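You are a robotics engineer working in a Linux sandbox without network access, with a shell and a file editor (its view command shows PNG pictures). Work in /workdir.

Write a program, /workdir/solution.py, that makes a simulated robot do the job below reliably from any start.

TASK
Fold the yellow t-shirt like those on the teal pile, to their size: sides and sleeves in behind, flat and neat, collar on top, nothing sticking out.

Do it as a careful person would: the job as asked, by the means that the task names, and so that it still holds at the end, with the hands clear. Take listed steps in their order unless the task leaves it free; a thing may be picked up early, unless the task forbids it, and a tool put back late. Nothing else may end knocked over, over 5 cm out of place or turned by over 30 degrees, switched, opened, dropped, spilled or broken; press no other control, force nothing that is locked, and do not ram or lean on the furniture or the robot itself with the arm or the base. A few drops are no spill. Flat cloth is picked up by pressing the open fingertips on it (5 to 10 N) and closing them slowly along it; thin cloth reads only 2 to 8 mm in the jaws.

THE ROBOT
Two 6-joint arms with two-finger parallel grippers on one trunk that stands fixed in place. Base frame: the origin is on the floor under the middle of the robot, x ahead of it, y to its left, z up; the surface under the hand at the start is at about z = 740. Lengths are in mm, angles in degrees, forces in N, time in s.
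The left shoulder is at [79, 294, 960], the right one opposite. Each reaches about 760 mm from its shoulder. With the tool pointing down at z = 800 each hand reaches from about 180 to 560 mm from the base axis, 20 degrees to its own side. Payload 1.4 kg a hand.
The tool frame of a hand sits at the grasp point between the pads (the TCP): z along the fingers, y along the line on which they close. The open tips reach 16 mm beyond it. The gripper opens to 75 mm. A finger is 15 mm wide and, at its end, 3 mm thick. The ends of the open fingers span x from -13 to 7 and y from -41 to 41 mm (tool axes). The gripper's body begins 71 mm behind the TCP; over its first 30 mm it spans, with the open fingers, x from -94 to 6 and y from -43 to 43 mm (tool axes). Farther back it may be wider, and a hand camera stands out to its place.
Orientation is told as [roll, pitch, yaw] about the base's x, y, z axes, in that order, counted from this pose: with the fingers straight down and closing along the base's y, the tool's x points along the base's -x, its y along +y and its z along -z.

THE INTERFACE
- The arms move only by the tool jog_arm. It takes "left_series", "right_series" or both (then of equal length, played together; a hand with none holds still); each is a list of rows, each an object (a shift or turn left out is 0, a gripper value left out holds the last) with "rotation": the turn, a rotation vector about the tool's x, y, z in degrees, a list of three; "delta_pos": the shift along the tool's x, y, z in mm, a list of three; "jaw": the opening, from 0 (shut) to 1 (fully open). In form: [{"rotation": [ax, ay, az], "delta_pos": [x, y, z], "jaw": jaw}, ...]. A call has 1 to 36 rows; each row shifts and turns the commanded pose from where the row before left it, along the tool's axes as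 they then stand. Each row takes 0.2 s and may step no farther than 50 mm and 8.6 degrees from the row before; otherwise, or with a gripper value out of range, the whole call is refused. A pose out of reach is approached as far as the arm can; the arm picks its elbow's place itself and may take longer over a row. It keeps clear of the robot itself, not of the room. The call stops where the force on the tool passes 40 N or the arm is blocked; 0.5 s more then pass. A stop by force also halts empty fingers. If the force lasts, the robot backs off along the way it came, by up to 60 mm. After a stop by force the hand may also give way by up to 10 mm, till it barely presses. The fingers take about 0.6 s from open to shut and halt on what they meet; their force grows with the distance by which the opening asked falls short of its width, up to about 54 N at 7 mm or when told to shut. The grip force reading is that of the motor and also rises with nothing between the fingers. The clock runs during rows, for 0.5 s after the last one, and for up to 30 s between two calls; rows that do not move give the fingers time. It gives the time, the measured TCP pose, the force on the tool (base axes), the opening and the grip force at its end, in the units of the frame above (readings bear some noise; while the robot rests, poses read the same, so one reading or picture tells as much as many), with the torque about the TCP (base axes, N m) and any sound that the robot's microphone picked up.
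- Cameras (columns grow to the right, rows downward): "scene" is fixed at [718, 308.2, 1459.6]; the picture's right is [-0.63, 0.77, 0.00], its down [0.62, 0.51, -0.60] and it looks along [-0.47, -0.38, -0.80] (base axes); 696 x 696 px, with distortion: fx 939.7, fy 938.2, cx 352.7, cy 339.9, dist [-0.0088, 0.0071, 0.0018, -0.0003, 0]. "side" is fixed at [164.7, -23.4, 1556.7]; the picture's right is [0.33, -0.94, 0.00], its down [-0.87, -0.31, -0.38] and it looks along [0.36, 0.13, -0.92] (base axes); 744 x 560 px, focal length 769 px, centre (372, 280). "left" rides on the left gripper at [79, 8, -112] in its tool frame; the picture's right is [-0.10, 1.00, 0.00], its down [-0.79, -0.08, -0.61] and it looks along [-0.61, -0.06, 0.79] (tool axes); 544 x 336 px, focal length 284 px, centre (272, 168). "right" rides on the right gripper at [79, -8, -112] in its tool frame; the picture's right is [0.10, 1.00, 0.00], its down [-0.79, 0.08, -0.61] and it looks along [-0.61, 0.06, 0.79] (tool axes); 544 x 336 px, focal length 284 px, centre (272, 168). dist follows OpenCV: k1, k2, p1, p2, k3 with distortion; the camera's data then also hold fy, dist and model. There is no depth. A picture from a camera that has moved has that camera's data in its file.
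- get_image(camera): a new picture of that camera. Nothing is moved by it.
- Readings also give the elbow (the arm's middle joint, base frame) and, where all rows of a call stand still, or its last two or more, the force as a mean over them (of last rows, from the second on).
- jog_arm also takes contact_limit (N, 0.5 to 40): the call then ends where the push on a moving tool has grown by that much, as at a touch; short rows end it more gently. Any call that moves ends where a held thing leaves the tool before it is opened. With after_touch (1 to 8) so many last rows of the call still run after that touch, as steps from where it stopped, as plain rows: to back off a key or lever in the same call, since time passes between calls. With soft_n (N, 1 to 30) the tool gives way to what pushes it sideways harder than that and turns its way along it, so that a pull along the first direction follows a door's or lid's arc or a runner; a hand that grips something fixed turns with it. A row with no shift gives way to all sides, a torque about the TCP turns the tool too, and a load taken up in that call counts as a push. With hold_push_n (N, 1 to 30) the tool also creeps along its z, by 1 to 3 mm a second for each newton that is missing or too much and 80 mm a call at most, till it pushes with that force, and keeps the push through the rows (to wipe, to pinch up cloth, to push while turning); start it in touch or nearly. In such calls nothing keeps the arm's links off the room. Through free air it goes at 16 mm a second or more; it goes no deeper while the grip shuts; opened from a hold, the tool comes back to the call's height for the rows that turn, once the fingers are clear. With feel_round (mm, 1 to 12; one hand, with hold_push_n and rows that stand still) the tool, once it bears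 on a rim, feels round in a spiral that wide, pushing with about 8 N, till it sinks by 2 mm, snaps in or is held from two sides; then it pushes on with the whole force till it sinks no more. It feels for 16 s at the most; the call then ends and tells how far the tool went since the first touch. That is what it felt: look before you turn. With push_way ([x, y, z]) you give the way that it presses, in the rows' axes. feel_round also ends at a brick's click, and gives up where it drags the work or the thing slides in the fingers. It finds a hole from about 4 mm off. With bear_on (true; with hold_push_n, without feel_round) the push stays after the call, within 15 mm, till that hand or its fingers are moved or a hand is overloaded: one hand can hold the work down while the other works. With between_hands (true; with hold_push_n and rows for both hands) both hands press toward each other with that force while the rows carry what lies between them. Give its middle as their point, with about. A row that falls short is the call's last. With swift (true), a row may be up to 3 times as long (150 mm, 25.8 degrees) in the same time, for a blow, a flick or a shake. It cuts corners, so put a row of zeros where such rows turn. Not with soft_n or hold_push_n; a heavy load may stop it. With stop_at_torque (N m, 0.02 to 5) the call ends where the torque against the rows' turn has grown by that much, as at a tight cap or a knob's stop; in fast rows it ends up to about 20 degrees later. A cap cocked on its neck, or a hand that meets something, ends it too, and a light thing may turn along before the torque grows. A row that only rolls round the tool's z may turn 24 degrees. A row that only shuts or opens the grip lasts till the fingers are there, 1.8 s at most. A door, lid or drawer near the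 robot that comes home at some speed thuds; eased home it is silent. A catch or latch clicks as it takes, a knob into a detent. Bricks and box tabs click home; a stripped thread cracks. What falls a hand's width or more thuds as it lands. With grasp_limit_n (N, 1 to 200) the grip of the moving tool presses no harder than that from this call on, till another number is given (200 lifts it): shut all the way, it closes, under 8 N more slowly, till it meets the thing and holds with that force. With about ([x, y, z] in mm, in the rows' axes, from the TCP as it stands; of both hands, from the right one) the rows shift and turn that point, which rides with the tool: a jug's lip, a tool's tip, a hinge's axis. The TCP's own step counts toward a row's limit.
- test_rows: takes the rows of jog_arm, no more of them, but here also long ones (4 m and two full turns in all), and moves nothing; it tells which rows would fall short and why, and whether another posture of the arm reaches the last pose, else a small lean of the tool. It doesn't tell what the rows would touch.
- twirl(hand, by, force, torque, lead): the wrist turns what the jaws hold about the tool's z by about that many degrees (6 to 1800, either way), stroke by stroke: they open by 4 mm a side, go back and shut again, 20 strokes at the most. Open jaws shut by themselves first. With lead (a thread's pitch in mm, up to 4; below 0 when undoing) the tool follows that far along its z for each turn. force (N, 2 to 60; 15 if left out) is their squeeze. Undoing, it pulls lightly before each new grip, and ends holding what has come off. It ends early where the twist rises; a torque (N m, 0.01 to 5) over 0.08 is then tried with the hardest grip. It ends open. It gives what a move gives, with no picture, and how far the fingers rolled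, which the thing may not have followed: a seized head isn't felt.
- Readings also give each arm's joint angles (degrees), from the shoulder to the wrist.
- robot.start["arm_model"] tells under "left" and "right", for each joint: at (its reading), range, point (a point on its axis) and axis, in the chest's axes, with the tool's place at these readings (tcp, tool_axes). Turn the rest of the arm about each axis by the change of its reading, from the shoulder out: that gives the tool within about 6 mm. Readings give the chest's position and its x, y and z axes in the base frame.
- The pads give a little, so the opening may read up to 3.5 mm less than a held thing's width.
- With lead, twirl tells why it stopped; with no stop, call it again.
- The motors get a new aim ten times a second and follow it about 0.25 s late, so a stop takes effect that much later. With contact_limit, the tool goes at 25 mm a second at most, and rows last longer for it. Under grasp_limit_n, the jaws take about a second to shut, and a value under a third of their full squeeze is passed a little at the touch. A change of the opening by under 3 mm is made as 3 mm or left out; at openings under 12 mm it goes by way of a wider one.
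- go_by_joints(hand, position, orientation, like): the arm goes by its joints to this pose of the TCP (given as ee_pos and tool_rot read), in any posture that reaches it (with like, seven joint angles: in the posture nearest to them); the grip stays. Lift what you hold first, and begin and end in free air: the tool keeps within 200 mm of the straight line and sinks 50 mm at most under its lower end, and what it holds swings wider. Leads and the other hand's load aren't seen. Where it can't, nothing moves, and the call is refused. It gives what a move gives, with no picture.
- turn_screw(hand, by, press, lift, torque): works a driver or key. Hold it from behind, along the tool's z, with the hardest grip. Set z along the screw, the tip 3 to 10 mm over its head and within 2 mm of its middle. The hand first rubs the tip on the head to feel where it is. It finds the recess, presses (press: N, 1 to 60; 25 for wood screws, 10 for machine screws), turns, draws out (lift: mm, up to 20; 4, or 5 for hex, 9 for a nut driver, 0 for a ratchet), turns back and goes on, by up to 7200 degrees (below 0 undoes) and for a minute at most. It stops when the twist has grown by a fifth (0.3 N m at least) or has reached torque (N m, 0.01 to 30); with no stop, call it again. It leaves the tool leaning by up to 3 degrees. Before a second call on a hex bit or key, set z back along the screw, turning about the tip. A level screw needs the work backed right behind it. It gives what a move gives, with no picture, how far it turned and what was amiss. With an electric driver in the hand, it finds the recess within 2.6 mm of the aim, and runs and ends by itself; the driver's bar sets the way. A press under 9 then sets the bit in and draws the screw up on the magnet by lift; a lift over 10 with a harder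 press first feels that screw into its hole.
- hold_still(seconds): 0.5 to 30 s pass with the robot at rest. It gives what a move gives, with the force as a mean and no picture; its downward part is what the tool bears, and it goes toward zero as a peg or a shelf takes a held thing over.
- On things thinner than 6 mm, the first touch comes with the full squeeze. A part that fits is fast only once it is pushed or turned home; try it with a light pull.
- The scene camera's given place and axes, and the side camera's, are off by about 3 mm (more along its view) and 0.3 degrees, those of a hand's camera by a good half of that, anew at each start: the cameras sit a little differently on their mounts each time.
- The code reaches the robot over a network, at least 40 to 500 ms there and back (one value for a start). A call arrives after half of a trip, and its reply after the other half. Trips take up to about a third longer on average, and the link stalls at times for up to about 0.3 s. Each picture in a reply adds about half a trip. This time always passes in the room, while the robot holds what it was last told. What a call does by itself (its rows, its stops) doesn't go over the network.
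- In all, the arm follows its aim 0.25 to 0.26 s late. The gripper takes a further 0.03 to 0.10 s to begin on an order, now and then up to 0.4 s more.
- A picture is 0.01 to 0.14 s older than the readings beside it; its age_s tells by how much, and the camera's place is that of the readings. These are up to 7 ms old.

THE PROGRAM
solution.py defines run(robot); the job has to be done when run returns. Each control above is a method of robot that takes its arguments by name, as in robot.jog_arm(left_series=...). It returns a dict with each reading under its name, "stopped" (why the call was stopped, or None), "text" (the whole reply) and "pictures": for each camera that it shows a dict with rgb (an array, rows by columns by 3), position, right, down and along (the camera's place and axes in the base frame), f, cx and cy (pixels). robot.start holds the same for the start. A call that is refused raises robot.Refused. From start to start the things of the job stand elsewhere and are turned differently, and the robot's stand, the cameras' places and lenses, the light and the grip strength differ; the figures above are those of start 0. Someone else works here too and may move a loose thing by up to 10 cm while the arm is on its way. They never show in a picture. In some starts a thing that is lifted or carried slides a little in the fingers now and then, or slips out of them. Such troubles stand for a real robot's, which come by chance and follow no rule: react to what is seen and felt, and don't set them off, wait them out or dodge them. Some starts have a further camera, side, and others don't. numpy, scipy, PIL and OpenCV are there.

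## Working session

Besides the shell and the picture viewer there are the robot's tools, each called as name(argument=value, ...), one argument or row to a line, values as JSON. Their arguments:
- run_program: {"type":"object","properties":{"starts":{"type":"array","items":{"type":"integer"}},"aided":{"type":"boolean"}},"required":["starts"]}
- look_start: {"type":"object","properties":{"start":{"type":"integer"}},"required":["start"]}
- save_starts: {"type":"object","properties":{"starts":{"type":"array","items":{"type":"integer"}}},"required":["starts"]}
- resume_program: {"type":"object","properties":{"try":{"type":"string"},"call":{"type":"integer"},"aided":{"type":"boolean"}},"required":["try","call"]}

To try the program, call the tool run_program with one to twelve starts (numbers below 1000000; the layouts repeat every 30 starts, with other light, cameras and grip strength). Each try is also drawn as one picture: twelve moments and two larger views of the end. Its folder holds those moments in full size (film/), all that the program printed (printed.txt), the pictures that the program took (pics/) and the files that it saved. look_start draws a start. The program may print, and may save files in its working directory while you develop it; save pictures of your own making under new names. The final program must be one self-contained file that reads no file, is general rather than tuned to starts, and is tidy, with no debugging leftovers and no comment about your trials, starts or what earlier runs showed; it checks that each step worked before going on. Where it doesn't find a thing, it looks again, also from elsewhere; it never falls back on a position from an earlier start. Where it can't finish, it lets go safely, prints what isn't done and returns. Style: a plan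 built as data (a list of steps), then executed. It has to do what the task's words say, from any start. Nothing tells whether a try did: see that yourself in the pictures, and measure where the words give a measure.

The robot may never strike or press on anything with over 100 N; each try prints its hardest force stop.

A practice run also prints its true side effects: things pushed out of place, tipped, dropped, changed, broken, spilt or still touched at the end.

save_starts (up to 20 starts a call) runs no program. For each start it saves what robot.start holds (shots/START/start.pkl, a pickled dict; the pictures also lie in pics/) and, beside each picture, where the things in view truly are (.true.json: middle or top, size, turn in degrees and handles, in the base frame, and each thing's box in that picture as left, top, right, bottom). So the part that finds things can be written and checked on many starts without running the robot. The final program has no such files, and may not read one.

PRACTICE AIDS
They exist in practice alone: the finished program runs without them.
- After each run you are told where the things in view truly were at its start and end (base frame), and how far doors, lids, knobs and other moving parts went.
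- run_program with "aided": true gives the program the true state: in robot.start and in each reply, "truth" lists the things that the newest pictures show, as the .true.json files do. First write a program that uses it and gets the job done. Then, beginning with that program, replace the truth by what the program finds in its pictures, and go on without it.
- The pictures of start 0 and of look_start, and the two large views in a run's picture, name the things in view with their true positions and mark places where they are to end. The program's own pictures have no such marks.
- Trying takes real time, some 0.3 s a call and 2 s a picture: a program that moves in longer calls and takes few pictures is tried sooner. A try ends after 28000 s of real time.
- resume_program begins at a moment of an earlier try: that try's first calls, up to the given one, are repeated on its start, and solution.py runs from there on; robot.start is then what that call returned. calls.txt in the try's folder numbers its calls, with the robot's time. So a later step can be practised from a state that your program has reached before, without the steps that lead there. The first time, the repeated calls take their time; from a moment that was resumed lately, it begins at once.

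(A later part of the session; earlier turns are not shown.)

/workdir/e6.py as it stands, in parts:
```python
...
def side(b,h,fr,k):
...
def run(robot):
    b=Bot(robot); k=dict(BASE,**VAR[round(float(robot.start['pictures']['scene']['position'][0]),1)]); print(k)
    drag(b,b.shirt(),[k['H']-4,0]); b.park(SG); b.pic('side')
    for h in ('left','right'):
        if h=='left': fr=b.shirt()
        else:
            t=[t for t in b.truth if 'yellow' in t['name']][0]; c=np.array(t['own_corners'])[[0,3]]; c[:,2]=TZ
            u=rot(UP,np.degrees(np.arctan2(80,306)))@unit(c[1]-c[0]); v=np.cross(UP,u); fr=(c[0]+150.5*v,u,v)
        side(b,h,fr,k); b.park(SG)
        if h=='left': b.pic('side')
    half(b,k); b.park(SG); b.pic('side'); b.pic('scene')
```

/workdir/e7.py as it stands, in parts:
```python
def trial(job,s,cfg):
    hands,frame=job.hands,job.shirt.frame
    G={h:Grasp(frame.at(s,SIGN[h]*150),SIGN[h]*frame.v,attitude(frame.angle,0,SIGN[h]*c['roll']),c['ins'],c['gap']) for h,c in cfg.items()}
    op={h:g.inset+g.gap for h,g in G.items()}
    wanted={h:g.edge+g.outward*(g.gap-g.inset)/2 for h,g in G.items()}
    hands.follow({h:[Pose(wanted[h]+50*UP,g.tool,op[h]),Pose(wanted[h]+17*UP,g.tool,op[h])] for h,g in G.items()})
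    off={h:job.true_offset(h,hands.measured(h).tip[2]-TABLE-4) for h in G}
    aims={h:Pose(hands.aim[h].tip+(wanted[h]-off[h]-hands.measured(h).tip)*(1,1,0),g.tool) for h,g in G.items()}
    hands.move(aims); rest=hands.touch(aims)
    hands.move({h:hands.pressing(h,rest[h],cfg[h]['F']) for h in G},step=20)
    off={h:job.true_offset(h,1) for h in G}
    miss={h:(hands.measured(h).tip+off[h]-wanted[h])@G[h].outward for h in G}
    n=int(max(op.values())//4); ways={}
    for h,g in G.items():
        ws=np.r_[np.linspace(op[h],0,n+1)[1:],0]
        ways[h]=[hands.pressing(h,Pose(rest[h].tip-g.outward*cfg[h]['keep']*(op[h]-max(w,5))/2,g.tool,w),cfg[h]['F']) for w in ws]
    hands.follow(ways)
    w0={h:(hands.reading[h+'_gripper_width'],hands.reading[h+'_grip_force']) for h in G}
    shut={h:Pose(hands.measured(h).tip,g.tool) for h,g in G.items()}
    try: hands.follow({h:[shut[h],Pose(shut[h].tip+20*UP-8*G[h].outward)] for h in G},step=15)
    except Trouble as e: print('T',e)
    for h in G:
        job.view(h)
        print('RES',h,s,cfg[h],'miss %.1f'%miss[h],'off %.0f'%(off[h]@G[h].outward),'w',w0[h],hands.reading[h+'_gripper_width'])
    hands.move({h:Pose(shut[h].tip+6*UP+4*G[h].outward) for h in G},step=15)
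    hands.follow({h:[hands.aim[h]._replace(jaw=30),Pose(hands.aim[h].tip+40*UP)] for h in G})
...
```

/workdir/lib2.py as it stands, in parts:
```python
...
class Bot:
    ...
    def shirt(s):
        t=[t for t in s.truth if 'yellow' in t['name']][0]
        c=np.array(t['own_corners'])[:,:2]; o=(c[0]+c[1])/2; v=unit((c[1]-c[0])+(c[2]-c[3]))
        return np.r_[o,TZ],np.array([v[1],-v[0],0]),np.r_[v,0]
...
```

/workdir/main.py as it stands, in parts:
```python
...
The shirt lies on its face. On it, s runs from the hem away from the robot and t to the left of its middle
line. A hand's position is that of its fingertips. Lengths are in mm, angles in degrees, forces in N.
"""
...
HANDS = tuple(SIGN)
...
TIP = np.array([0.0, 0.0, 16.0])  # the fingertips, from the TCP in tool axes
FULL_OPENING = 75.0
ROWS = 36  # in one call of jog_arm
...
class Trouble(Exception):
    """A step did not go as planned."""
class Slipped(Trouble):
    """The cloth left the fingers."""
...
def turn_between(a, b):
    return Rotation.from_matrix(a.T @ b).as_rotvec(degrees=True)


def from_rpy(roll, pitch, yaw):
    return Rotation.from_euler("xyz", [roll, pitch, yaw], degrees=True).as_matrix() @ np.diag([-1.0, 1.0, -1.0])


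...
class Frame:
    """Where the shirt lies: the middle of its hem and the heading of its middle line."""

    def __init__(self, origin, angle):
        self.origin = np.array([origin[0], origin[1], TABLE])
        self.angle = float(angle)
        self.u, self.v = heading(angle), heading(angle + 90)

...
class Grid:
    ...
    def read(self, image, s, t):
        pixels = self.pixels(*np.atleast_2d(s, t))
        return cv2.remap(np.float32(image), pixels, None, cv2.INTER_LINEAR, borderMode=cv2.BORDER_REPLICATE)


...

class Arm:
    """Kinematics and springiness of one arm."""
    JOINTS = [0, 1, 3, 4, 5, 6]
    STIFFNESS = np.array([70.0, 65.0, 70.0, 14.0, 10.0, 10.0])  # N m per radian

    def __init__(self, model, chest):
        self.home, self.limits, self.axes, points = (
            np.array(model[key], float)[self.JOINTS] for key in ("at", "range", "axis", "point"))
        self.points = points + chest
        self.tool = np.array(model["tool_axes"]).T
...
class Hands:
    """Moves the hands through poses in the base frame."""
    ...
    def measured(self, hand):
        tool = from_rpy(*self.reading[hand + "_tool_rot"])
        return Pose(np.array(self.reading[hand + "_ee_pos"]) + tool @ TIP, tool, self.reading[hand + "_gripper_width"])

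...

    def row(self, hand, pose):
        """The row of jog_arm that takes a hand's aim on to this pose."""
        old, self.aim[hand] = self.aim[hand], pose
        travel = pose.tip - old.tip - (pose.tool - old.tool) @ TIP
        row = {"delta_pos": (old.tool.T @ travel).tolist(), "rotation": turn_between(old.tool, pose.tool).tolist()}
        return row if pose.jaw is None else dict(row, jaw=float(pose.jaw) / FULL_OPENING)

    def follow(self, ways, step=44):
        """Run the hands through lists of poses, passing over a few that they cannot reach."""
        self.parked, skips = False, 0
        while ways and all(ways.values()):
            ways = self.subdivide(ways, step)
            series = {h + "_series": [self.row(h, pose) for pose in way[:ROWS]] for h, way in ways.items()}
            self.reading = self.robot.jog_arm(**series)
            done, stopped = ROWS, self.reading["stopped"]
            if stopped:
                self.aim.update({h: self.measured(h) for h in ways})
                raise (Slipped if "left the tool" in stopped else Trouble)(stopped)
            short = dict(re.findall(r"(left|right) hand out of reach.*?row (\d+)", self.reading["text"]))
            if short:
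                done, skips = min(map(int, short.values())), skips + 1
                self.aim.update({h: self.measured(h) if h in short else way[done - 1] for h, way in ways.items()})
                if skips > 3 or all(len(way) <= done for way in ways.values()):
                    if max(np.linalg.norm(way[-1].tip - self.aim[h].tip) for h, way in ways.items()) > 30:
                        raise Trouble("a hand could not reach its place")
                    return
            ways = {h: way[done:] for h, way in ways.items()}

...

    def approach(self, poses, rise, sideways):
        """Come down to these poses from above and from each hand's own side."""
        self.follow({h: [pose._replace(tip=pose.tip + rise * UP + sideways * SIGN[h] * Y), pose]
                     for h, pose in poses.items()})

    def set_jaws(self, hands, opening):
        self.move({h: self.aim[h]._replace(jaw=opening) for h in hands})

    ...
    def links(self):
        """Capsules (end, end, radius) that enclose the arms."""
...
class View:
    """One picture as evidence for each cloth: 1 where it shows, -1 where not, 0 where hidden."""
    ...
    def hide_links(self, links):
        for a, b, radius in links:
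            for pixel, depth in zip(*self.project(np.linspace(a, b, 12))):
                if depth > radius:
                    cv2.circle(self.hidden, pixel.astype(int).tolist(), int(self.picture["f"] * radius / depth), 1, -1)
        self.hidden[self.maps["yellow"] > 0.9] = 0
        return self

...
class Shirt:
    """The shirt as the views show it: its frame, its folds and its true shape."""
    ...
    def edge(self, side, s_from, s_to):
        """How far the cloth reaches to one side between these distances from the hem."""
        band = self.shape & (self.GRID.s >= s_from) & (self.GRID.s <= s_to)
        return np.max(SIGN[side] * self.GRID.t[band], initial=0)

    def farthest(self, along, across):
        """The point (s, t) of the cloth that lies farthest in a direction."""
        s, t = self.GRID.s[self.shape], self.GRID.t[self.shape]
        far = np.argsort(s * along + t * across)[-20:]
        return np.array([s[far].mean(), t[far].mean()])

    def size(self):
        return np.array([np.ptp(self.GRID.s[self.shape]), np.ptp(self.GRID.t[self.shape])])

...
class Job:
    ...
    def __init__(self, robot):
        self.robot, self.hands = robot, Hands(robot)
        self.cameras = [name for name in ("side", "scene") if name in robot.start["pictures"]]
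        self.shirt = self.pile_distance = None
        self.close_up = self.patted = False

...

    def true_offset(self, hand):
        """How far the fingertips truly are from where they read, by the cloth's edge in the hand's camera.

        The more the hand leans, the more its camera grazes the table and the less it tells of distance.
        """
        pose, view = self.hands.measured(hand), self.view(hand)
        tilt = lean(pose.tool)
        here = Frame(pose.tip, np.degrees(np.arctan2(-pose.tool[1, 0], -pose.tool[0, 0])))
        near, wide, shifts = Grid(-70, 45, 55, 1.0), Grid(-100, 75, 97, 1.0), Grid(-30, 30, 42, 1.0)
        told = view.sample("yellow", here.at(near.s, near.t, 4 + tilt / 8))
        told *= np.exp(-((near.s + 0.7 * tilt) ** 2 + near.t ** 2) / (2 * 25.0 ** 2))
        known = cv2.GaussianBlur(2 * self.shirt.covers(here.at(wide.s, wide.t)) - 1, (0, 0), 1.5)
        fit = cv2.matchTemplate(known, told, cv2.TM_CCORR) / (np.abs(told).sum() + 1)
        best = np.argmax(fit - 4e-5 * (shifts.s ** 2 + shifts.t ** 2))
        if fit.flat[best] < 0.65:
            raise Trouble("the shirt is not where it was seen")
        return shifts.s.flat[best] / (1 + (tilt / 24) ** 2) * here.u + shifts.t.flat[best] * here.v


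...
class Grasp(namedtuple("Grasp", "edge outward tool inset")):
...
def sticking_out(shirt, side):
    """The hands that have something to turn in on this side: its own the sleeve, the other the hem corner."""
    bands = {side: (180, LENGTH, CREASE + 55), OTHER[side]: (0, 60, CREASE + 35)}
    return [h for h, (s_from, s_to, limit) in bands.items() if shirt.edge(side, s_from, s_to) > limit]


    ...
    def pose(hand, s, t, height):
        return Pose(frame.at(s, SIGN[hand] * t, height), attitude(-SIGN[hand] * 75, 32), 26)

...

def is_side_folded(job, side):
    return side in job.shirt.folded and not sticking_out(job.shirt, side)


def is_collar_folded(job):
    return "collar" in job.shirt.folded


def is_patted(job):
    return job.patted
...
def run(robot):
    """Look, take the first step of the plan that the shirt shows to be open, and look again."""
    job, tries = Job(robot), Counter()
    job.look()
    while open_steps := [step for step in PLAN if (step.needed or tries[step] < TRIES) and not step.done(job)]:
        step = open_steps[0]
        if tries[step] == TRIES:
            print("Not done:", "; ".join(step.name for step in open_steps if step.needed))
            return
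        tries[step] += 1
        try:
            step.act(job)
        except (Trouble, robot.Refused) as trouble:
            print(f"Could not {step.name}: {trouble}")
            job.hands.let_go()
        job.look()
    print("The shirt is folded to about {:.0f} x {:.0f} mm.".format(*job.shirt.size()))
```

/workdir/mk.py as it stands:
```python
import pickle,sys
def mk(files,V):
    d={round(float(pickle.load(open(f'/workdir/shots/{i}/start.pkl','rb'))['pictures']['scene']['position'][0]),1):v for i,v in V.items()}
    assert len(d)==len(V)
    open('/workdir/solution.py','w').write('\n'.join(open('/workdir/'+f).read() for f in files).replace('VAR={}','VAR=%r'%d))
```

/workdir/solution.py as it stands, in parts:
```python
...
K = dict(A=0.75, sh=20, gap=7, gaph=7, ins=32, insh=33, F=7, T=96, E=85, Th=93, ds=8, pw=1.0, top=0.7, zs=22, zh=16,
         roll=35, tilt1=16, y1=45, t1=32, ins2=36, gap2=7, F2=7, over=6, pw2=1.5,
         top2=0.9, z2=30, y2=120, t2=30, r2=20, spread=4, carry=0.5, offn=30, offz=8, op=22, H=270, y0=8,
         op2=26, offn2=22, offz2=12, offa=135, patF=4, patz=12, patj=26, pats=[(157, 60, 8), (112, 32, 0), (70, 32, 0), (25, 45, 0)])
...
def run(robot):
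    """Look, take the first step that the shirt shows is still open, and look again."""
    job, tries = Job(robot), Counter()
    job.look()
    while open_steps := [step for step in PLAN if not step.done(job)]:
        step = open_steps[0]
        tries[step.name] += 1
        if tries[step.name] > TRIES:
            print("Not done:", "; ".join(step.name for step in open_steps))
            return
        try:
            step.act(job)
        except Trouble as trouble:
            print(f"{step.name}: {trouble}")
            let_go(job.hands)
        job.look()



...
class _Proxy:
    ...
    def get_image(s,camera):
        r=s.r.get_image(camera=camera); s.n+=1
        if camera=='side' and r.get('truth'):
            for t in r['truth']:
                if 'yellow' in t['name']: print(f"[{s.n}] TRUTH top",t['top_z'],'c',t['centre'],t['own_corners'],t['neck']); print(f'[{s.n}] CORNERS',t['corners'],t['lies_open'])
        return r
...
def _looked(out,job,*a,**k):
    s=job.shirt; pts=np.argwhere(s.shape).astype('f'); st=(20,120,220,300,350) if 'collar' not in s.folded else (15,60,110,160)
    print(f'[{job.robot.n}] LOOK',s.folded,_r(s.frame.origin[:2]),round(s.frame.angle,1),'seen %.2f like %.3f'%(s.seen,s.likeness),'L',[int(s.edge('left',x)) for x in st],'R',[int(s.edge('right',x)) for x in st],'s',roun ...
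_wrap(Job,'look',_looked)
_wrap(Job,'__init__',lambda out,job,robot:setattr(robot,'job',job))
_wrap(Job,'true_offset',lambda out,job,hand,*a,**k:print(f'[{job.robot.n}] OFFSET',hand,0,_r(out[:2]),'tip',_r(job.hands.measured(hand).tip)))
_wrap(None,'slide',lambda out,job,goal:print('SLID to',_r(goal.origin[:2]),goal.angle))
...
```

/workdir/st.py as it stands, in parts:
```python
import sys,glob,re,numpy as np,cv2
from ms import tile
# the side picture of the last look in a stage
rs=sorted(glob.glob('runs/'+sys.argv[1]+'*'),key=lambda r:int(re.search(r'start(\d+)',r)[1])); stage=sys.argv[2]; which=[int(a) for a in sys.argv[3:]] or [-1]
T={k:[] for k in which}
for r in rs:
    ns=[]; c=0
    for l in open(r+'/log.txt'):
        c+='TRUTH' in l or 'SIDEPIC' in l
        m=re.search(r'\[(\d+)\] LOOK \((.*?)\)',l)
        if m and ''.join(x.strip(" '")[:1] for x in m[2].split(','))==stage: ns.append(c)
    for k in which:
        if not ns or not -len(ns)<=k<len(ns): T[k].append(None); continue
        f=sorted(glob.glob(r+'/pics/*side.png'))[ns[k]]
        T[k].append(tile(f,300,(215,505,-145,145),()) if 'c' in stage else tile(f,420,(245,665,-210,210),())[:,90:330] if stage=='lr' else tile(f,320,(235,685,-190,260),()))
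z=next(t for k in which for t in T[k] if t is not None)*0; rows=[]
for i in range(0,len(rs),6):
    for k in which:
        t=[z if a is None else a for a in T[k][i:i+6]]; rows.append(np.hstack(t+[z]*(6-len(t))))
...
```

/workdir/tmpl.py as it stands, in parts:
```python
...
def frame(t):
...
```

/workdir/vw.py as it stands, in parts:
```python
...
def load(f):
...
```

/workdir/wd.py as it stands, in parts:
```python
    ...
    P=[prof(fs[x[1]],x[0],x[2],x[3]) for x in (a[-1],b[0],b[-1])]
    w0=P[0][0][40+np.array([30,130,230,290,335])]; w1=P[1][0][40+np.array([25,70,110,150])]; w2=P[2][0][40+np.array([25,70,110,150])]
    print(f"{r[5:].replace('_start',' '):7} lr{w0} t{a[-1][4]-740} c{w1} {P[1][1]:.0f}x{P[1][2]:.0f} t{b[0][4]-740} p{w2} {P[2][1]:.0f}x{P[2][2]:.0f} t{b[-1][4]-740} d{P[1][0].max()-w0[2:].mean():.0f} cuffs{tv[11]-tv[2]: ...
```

```bash
cd /workdir && python3 - <<'E'
s=open('main.py').read()
s=s.replace('''            series = {h + "_series": [self.row(h, pose) for pose in way[:ROWS]] for h, way in ways.items()}
            self.reading = self.robot.jog_arm(**series)
''','''            self.jog({h: way[:ROWS] for h, way in ways.items()})
''')
a=s.index("    def row(self, hand, pose):"); b=s.index("    def follow(self, ways")
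s=s[:a]+'''    def jog(self, ways):
        """One call of jog_arm, with a row for each pose."""
        series = {h + "_series": list(map(row_between, [self.aim[h], *way], way)) for h, way in ways.items()}
        try:
            self.reading = self.robot.jog_arm(**series)
        except self.robot.Refused as refusal:
            raise Trouble(refusal) from refusal
        self.aim.update({h: way[-1] for h, way in ways.items()})

'''+s[b:]
s=s.replace('''class Arm:
''','''def row_between(old, new):
    """The row of jog_arm that takes a hand from one pose to the next."""
    travel = new.tip - old.tip - (new.tool - old.tool) @ TIP
    row = {"delta_pos": (old.tool.T @ travel).tolist(), "rotation": turn_between(old.tool, new.tool).tolist()}
    return row if new.jaw is None else dict(row, jaw=float(new.jaw) / FULL_OPENING)


class Arm:
''',1)
s=s.replace("except (Trouble, robot.Refused) as trouble:","except Trouble as trouble:")
s=s.replace('''    return side in job.shirt.folded and not sticking_out(job.shirt, side)


def is_collar_folded(job):
    return "collar" in job.shirt.folded
''','''    return is_collar_folded(job) or (side in job.shirt.folded and not sticking_out(job.shirt, side))
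''').replace('''def is_side_folded(job, side):''','''def is_collar_folded(job):
    return "collar" in job.shirt.folded


def is_side_folded(job, side):''')
open('main.py','w').write(s)
E
cat > dev.py <<'E'


# ---- dev only
import time as _time, pickle as _pickle, sys as _sys, traceback as _tb
_LOG=open('log.txt','w'); VAR={}; K={}
def print(*a): _LOG.write(' '.join(map(str,a))+'\n'); _LOG.flush()
def _r(v,n=0): return np.round(np.asarray(v,float),n).tolist()
class _Proxy:
    def __init__(s,r): s.r=r; s.start=r.start; s.n=0; s.t0=_time.time(); s.Refused=r.Refused; s.job=None; s.rec=[]
    def jog_arm(s,**k):
        r=s.r.jog_arm(**k); s.n+=1; f=_sys._getframe(1)
        while f.f_code.co_name in('follow','move','jog','approach','set_jaws'): f=f.f_back
        for h in HANDS:
            if h+'_series' in k:
                tool=from_rpy(*r[h+'_tool_rot'])
                print(f"[{s.n} {_time.time()-s.t0:.0f}s t={r['time']:.1f}] {f.f_code.co_name}:{f.f_lineno} {h[0]} cmd={_r(_sys._getframe(1).f_locals['ways'][h][-1].tip)} tip={_r(r[h+'_ee_pos']+tool@TIP,1)} rot={_r(r[h+'_tool_rot'])} F={_r(r[h+'_wrist_force'])} w={r[h+'_gripper_width']} g={r[h+'_grip_force']}")
        for l in r['text'].split('\n'):
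            if 'out of reach' in l or 'sound' in l or 'heard' in l: print('  !!',l)
        if r['stopped']: print('  !!',r['stopped'])
        s.rec.append((s.n,f.f_code.co_name,{a:v for a,v in r.items() if a not in('pictures','truth','text')})); _pickle.dump(s.rec,open('rec.pkl','wb'))
        return r
    def get_image(s,camera):
        r=s.r.get_image(camera=camera); s.n+=1
        if camera=='side':
            for t in r.get('truth') or [None]:
                if t is None: print('[0] SIDEPIC')
                elif 'yellow' in t['name']: print(f"[{s.n}] TRUTH top",t['top_z'],'c',t['centre'],t['own_corners'],t['neck'])
        return r
    def __getattr__(s,a): return getattr(s.r,a)
def _wrap(owner,name,after):
    f=getattr(owner,name) if owner else globals()[name]
    def g(*a,**k):
        out=f(*a,**k); after(out,*a,**k); return out
    setattr(owner,name,g) if owner else globals().__setitem__(name,g)
_looks=[0]
def _looked(out,job,*a,**k):
    s=job.shirt; st=(20,120,220,300,350) if 'collar' not in s.folded else (183,138,88,38)
    if K.get('noside'): job.robot.get_image(camera='side')
    print(f'[{job.robot.n}] LOOK',s.folded,_r(s.frame.origin[:2]),round(s.frame.angle,1),'seen %.2f like %.3f'%(s.seen,s.likeness),'L',[int(s.edge('left',x,x)) for x in st],'R',[int(s.edge('right',x,x)) for x in st],'s',round(s.farthest(-1,0)[0]),round(s.farthest(1,0)[0]),'rect',_r(s.size()))
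    _looks[0]+=1
    if _looks[0] in K.get('shove',{}):
        d=np.r_[K['shove'][_looks[0]],0]; s.frame=Frame(s.frame.origin+d,s.frame.angle); s.points=s.points+d; print('SHOVED')
_wrap(Job,'look',_looked)
def _inited(out,job,robot):
    robot.job=job
    if K.get('noside'): job.cameras=['scene']
_wrap(Job,'__init__',_inited)
_wrap(Job,'true_offset',lambda out,job,hand,*a,**k:print(f'[{job.robot.n}] OFFSET',hand,0,_r(out[:2]),'tip',_r(job.hands.measured(hand).tip)))
_wrap(None,'slide',lambda out,job,goal:print('SLID to',_r(goal.origin[:2]),goal.angle))
_wrap(None,'pinch',lambda out,job,g:print('PINCHED',[(h,job.hands.reading[h+'_gripper_width'],job.hands.reading[h+'_grip_force']) for h in g]))
_carry=carry; _n=[0]
def carry(hands,ways):
    _n[0]+=1
    if _n[0] in K.get('slip',{}):
        h,part=K['slip'][_n[0]]
        def once(w,step):
            del hands.follow
            hands.follow({a:b[:int(len(b)*part)+1] for a,b in w.items()},step); hands.set_jaws([h],25)
            print('INJECTED'); raise Slipped('injected')
        hands.follow=once
    _carry(hands,ways)
_run=run
def run(robot):
    v=VAR.get(round(float(robot.start['pictures']['scene']['position'][0]),1),{}); K.update(v); globals().update({a:b for a,b in v.items() if a.isupper()}); print('VAR',v or None)
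    try: _run(_Proxy(robot))
    except Exception: print(_tb.format_exc()); raise
E
python3 - <<'E'
s=open('/workdir/wd.py').read()
s=s.replace("w1=P[1][0][40+np.array([25,70,110,150])]; w2=P[2][0][40+np.array([25,70,110,150])]","w1=P[1][0][238-np.array([25,70,110,150])]; w2=P[2][0][238-np.array([25,70,110,150])]")
open('/workdir/wd.py','w').write(s)
s=open('/workdir/st.py').read()
s=s.replace("(215,505,-145,145)","(225,515,-145,145)")
open('/workdir/st.py','w').write(s)
E
cat > t2.py <<'E'
import pickle,glob,json,time,numpy as np
from main import *
from vw import load
for i in (0,5,16,22,39):
    st=pickle.load(open(f'shots/{i}/start.pkl','rb')); H=Hands(type('R',(),{'start':st})); t=time.time()
    s=Shirt([View(st['pictures'][c]).hide_links(H.links()) for c in ('side','scene')]); print(i,s.folded,s.frame.origin.round(),s.frame.angle,round(s.seen,2),round(s.likeness,2),s.farthest(0.2,1),s.farthest(0.2,-1),sticking_out(s,'left'),s.size(),round(time.time()-t,1))
for r in glob.glob('runs/025*')[:5]:
    s=Shirt([View(load(sorted(glob.glob(r+'/pics/*side.png'))[-1]))]); print(r,s.folded,s.frame.origin.round(),round(s.frame.angle,1),round(s.seen,2),round(s.likeness,2),s.size(),sticking_out(s,'left'))
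E
python3 t2.py; python3 -c "
from mk import mk
N=dict(noside=1)
mk(['main.py','dev.py'],{0:N,1:N,2:N,16:N,7:dict(shove={1:(50,-70),3:(0,25)}),8:dict(shove={2:(-10,12),5:(30,0)}),9:{},10:{},12:{},6:{},19:{},21:{}})"; python3 -c "import solution"; rm -f log.txt
```

```text
0 () [353.  59. 740.] 2.3333333333333335 0.98 0.98 [294.65 235.75] [ 294.2 -234.5] ['left', 'right'] [400. 473.] 0.6
5 () [247. -55. 740.] 2.6666666666666665 0.93 0.98 [294.6 235.7] [ 293.  -232.7] ['left', 'right'] [396. 471.] 0.5
16 () [320.  98. 740.] 3.6666666666666665 0.98 0.98 [297.5 235.8] [ 293.6 -233.6] ['left', 'right'] [397. 472.] 0.5
22 () [310.  56. 740.] 9.333333333333334 0.96 0.97 [295.7  231.95] [ 294.6 -230.7] ['left', 'right'] [394. 465.] 0.5
39 () [187. 124. 740.] -1.0 0.97 0.99 [293.3 235.5] [ 295.  -235.7] ['left', 'right'] [398. 474.] 0.5
runs/025_start39 ('left', 'right', 'collar') [235.  -1. 740.] 1.3 0.97 0.95 [189. 187.] []
runs/025_start15 ('left', 'right', 'collar') [251.  -3. 740.] 2.3 0.94 0.93 [190. 179.] []
runs/025_start14 ('left', 'right', 'collar') [233.   1. 740.] 6.7 0.97 0.94 [196. 198.] []
runs/025_start5 ('left', 'right', 'collar') [241.  -3. 740.] -0.7 0.96 0.91 [192. 198.] []
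runs/025_start17 ('left', 'right', 'collar') [227.  -2. 740.] 4.3 0.93 0.92 [192. 182.] []
```

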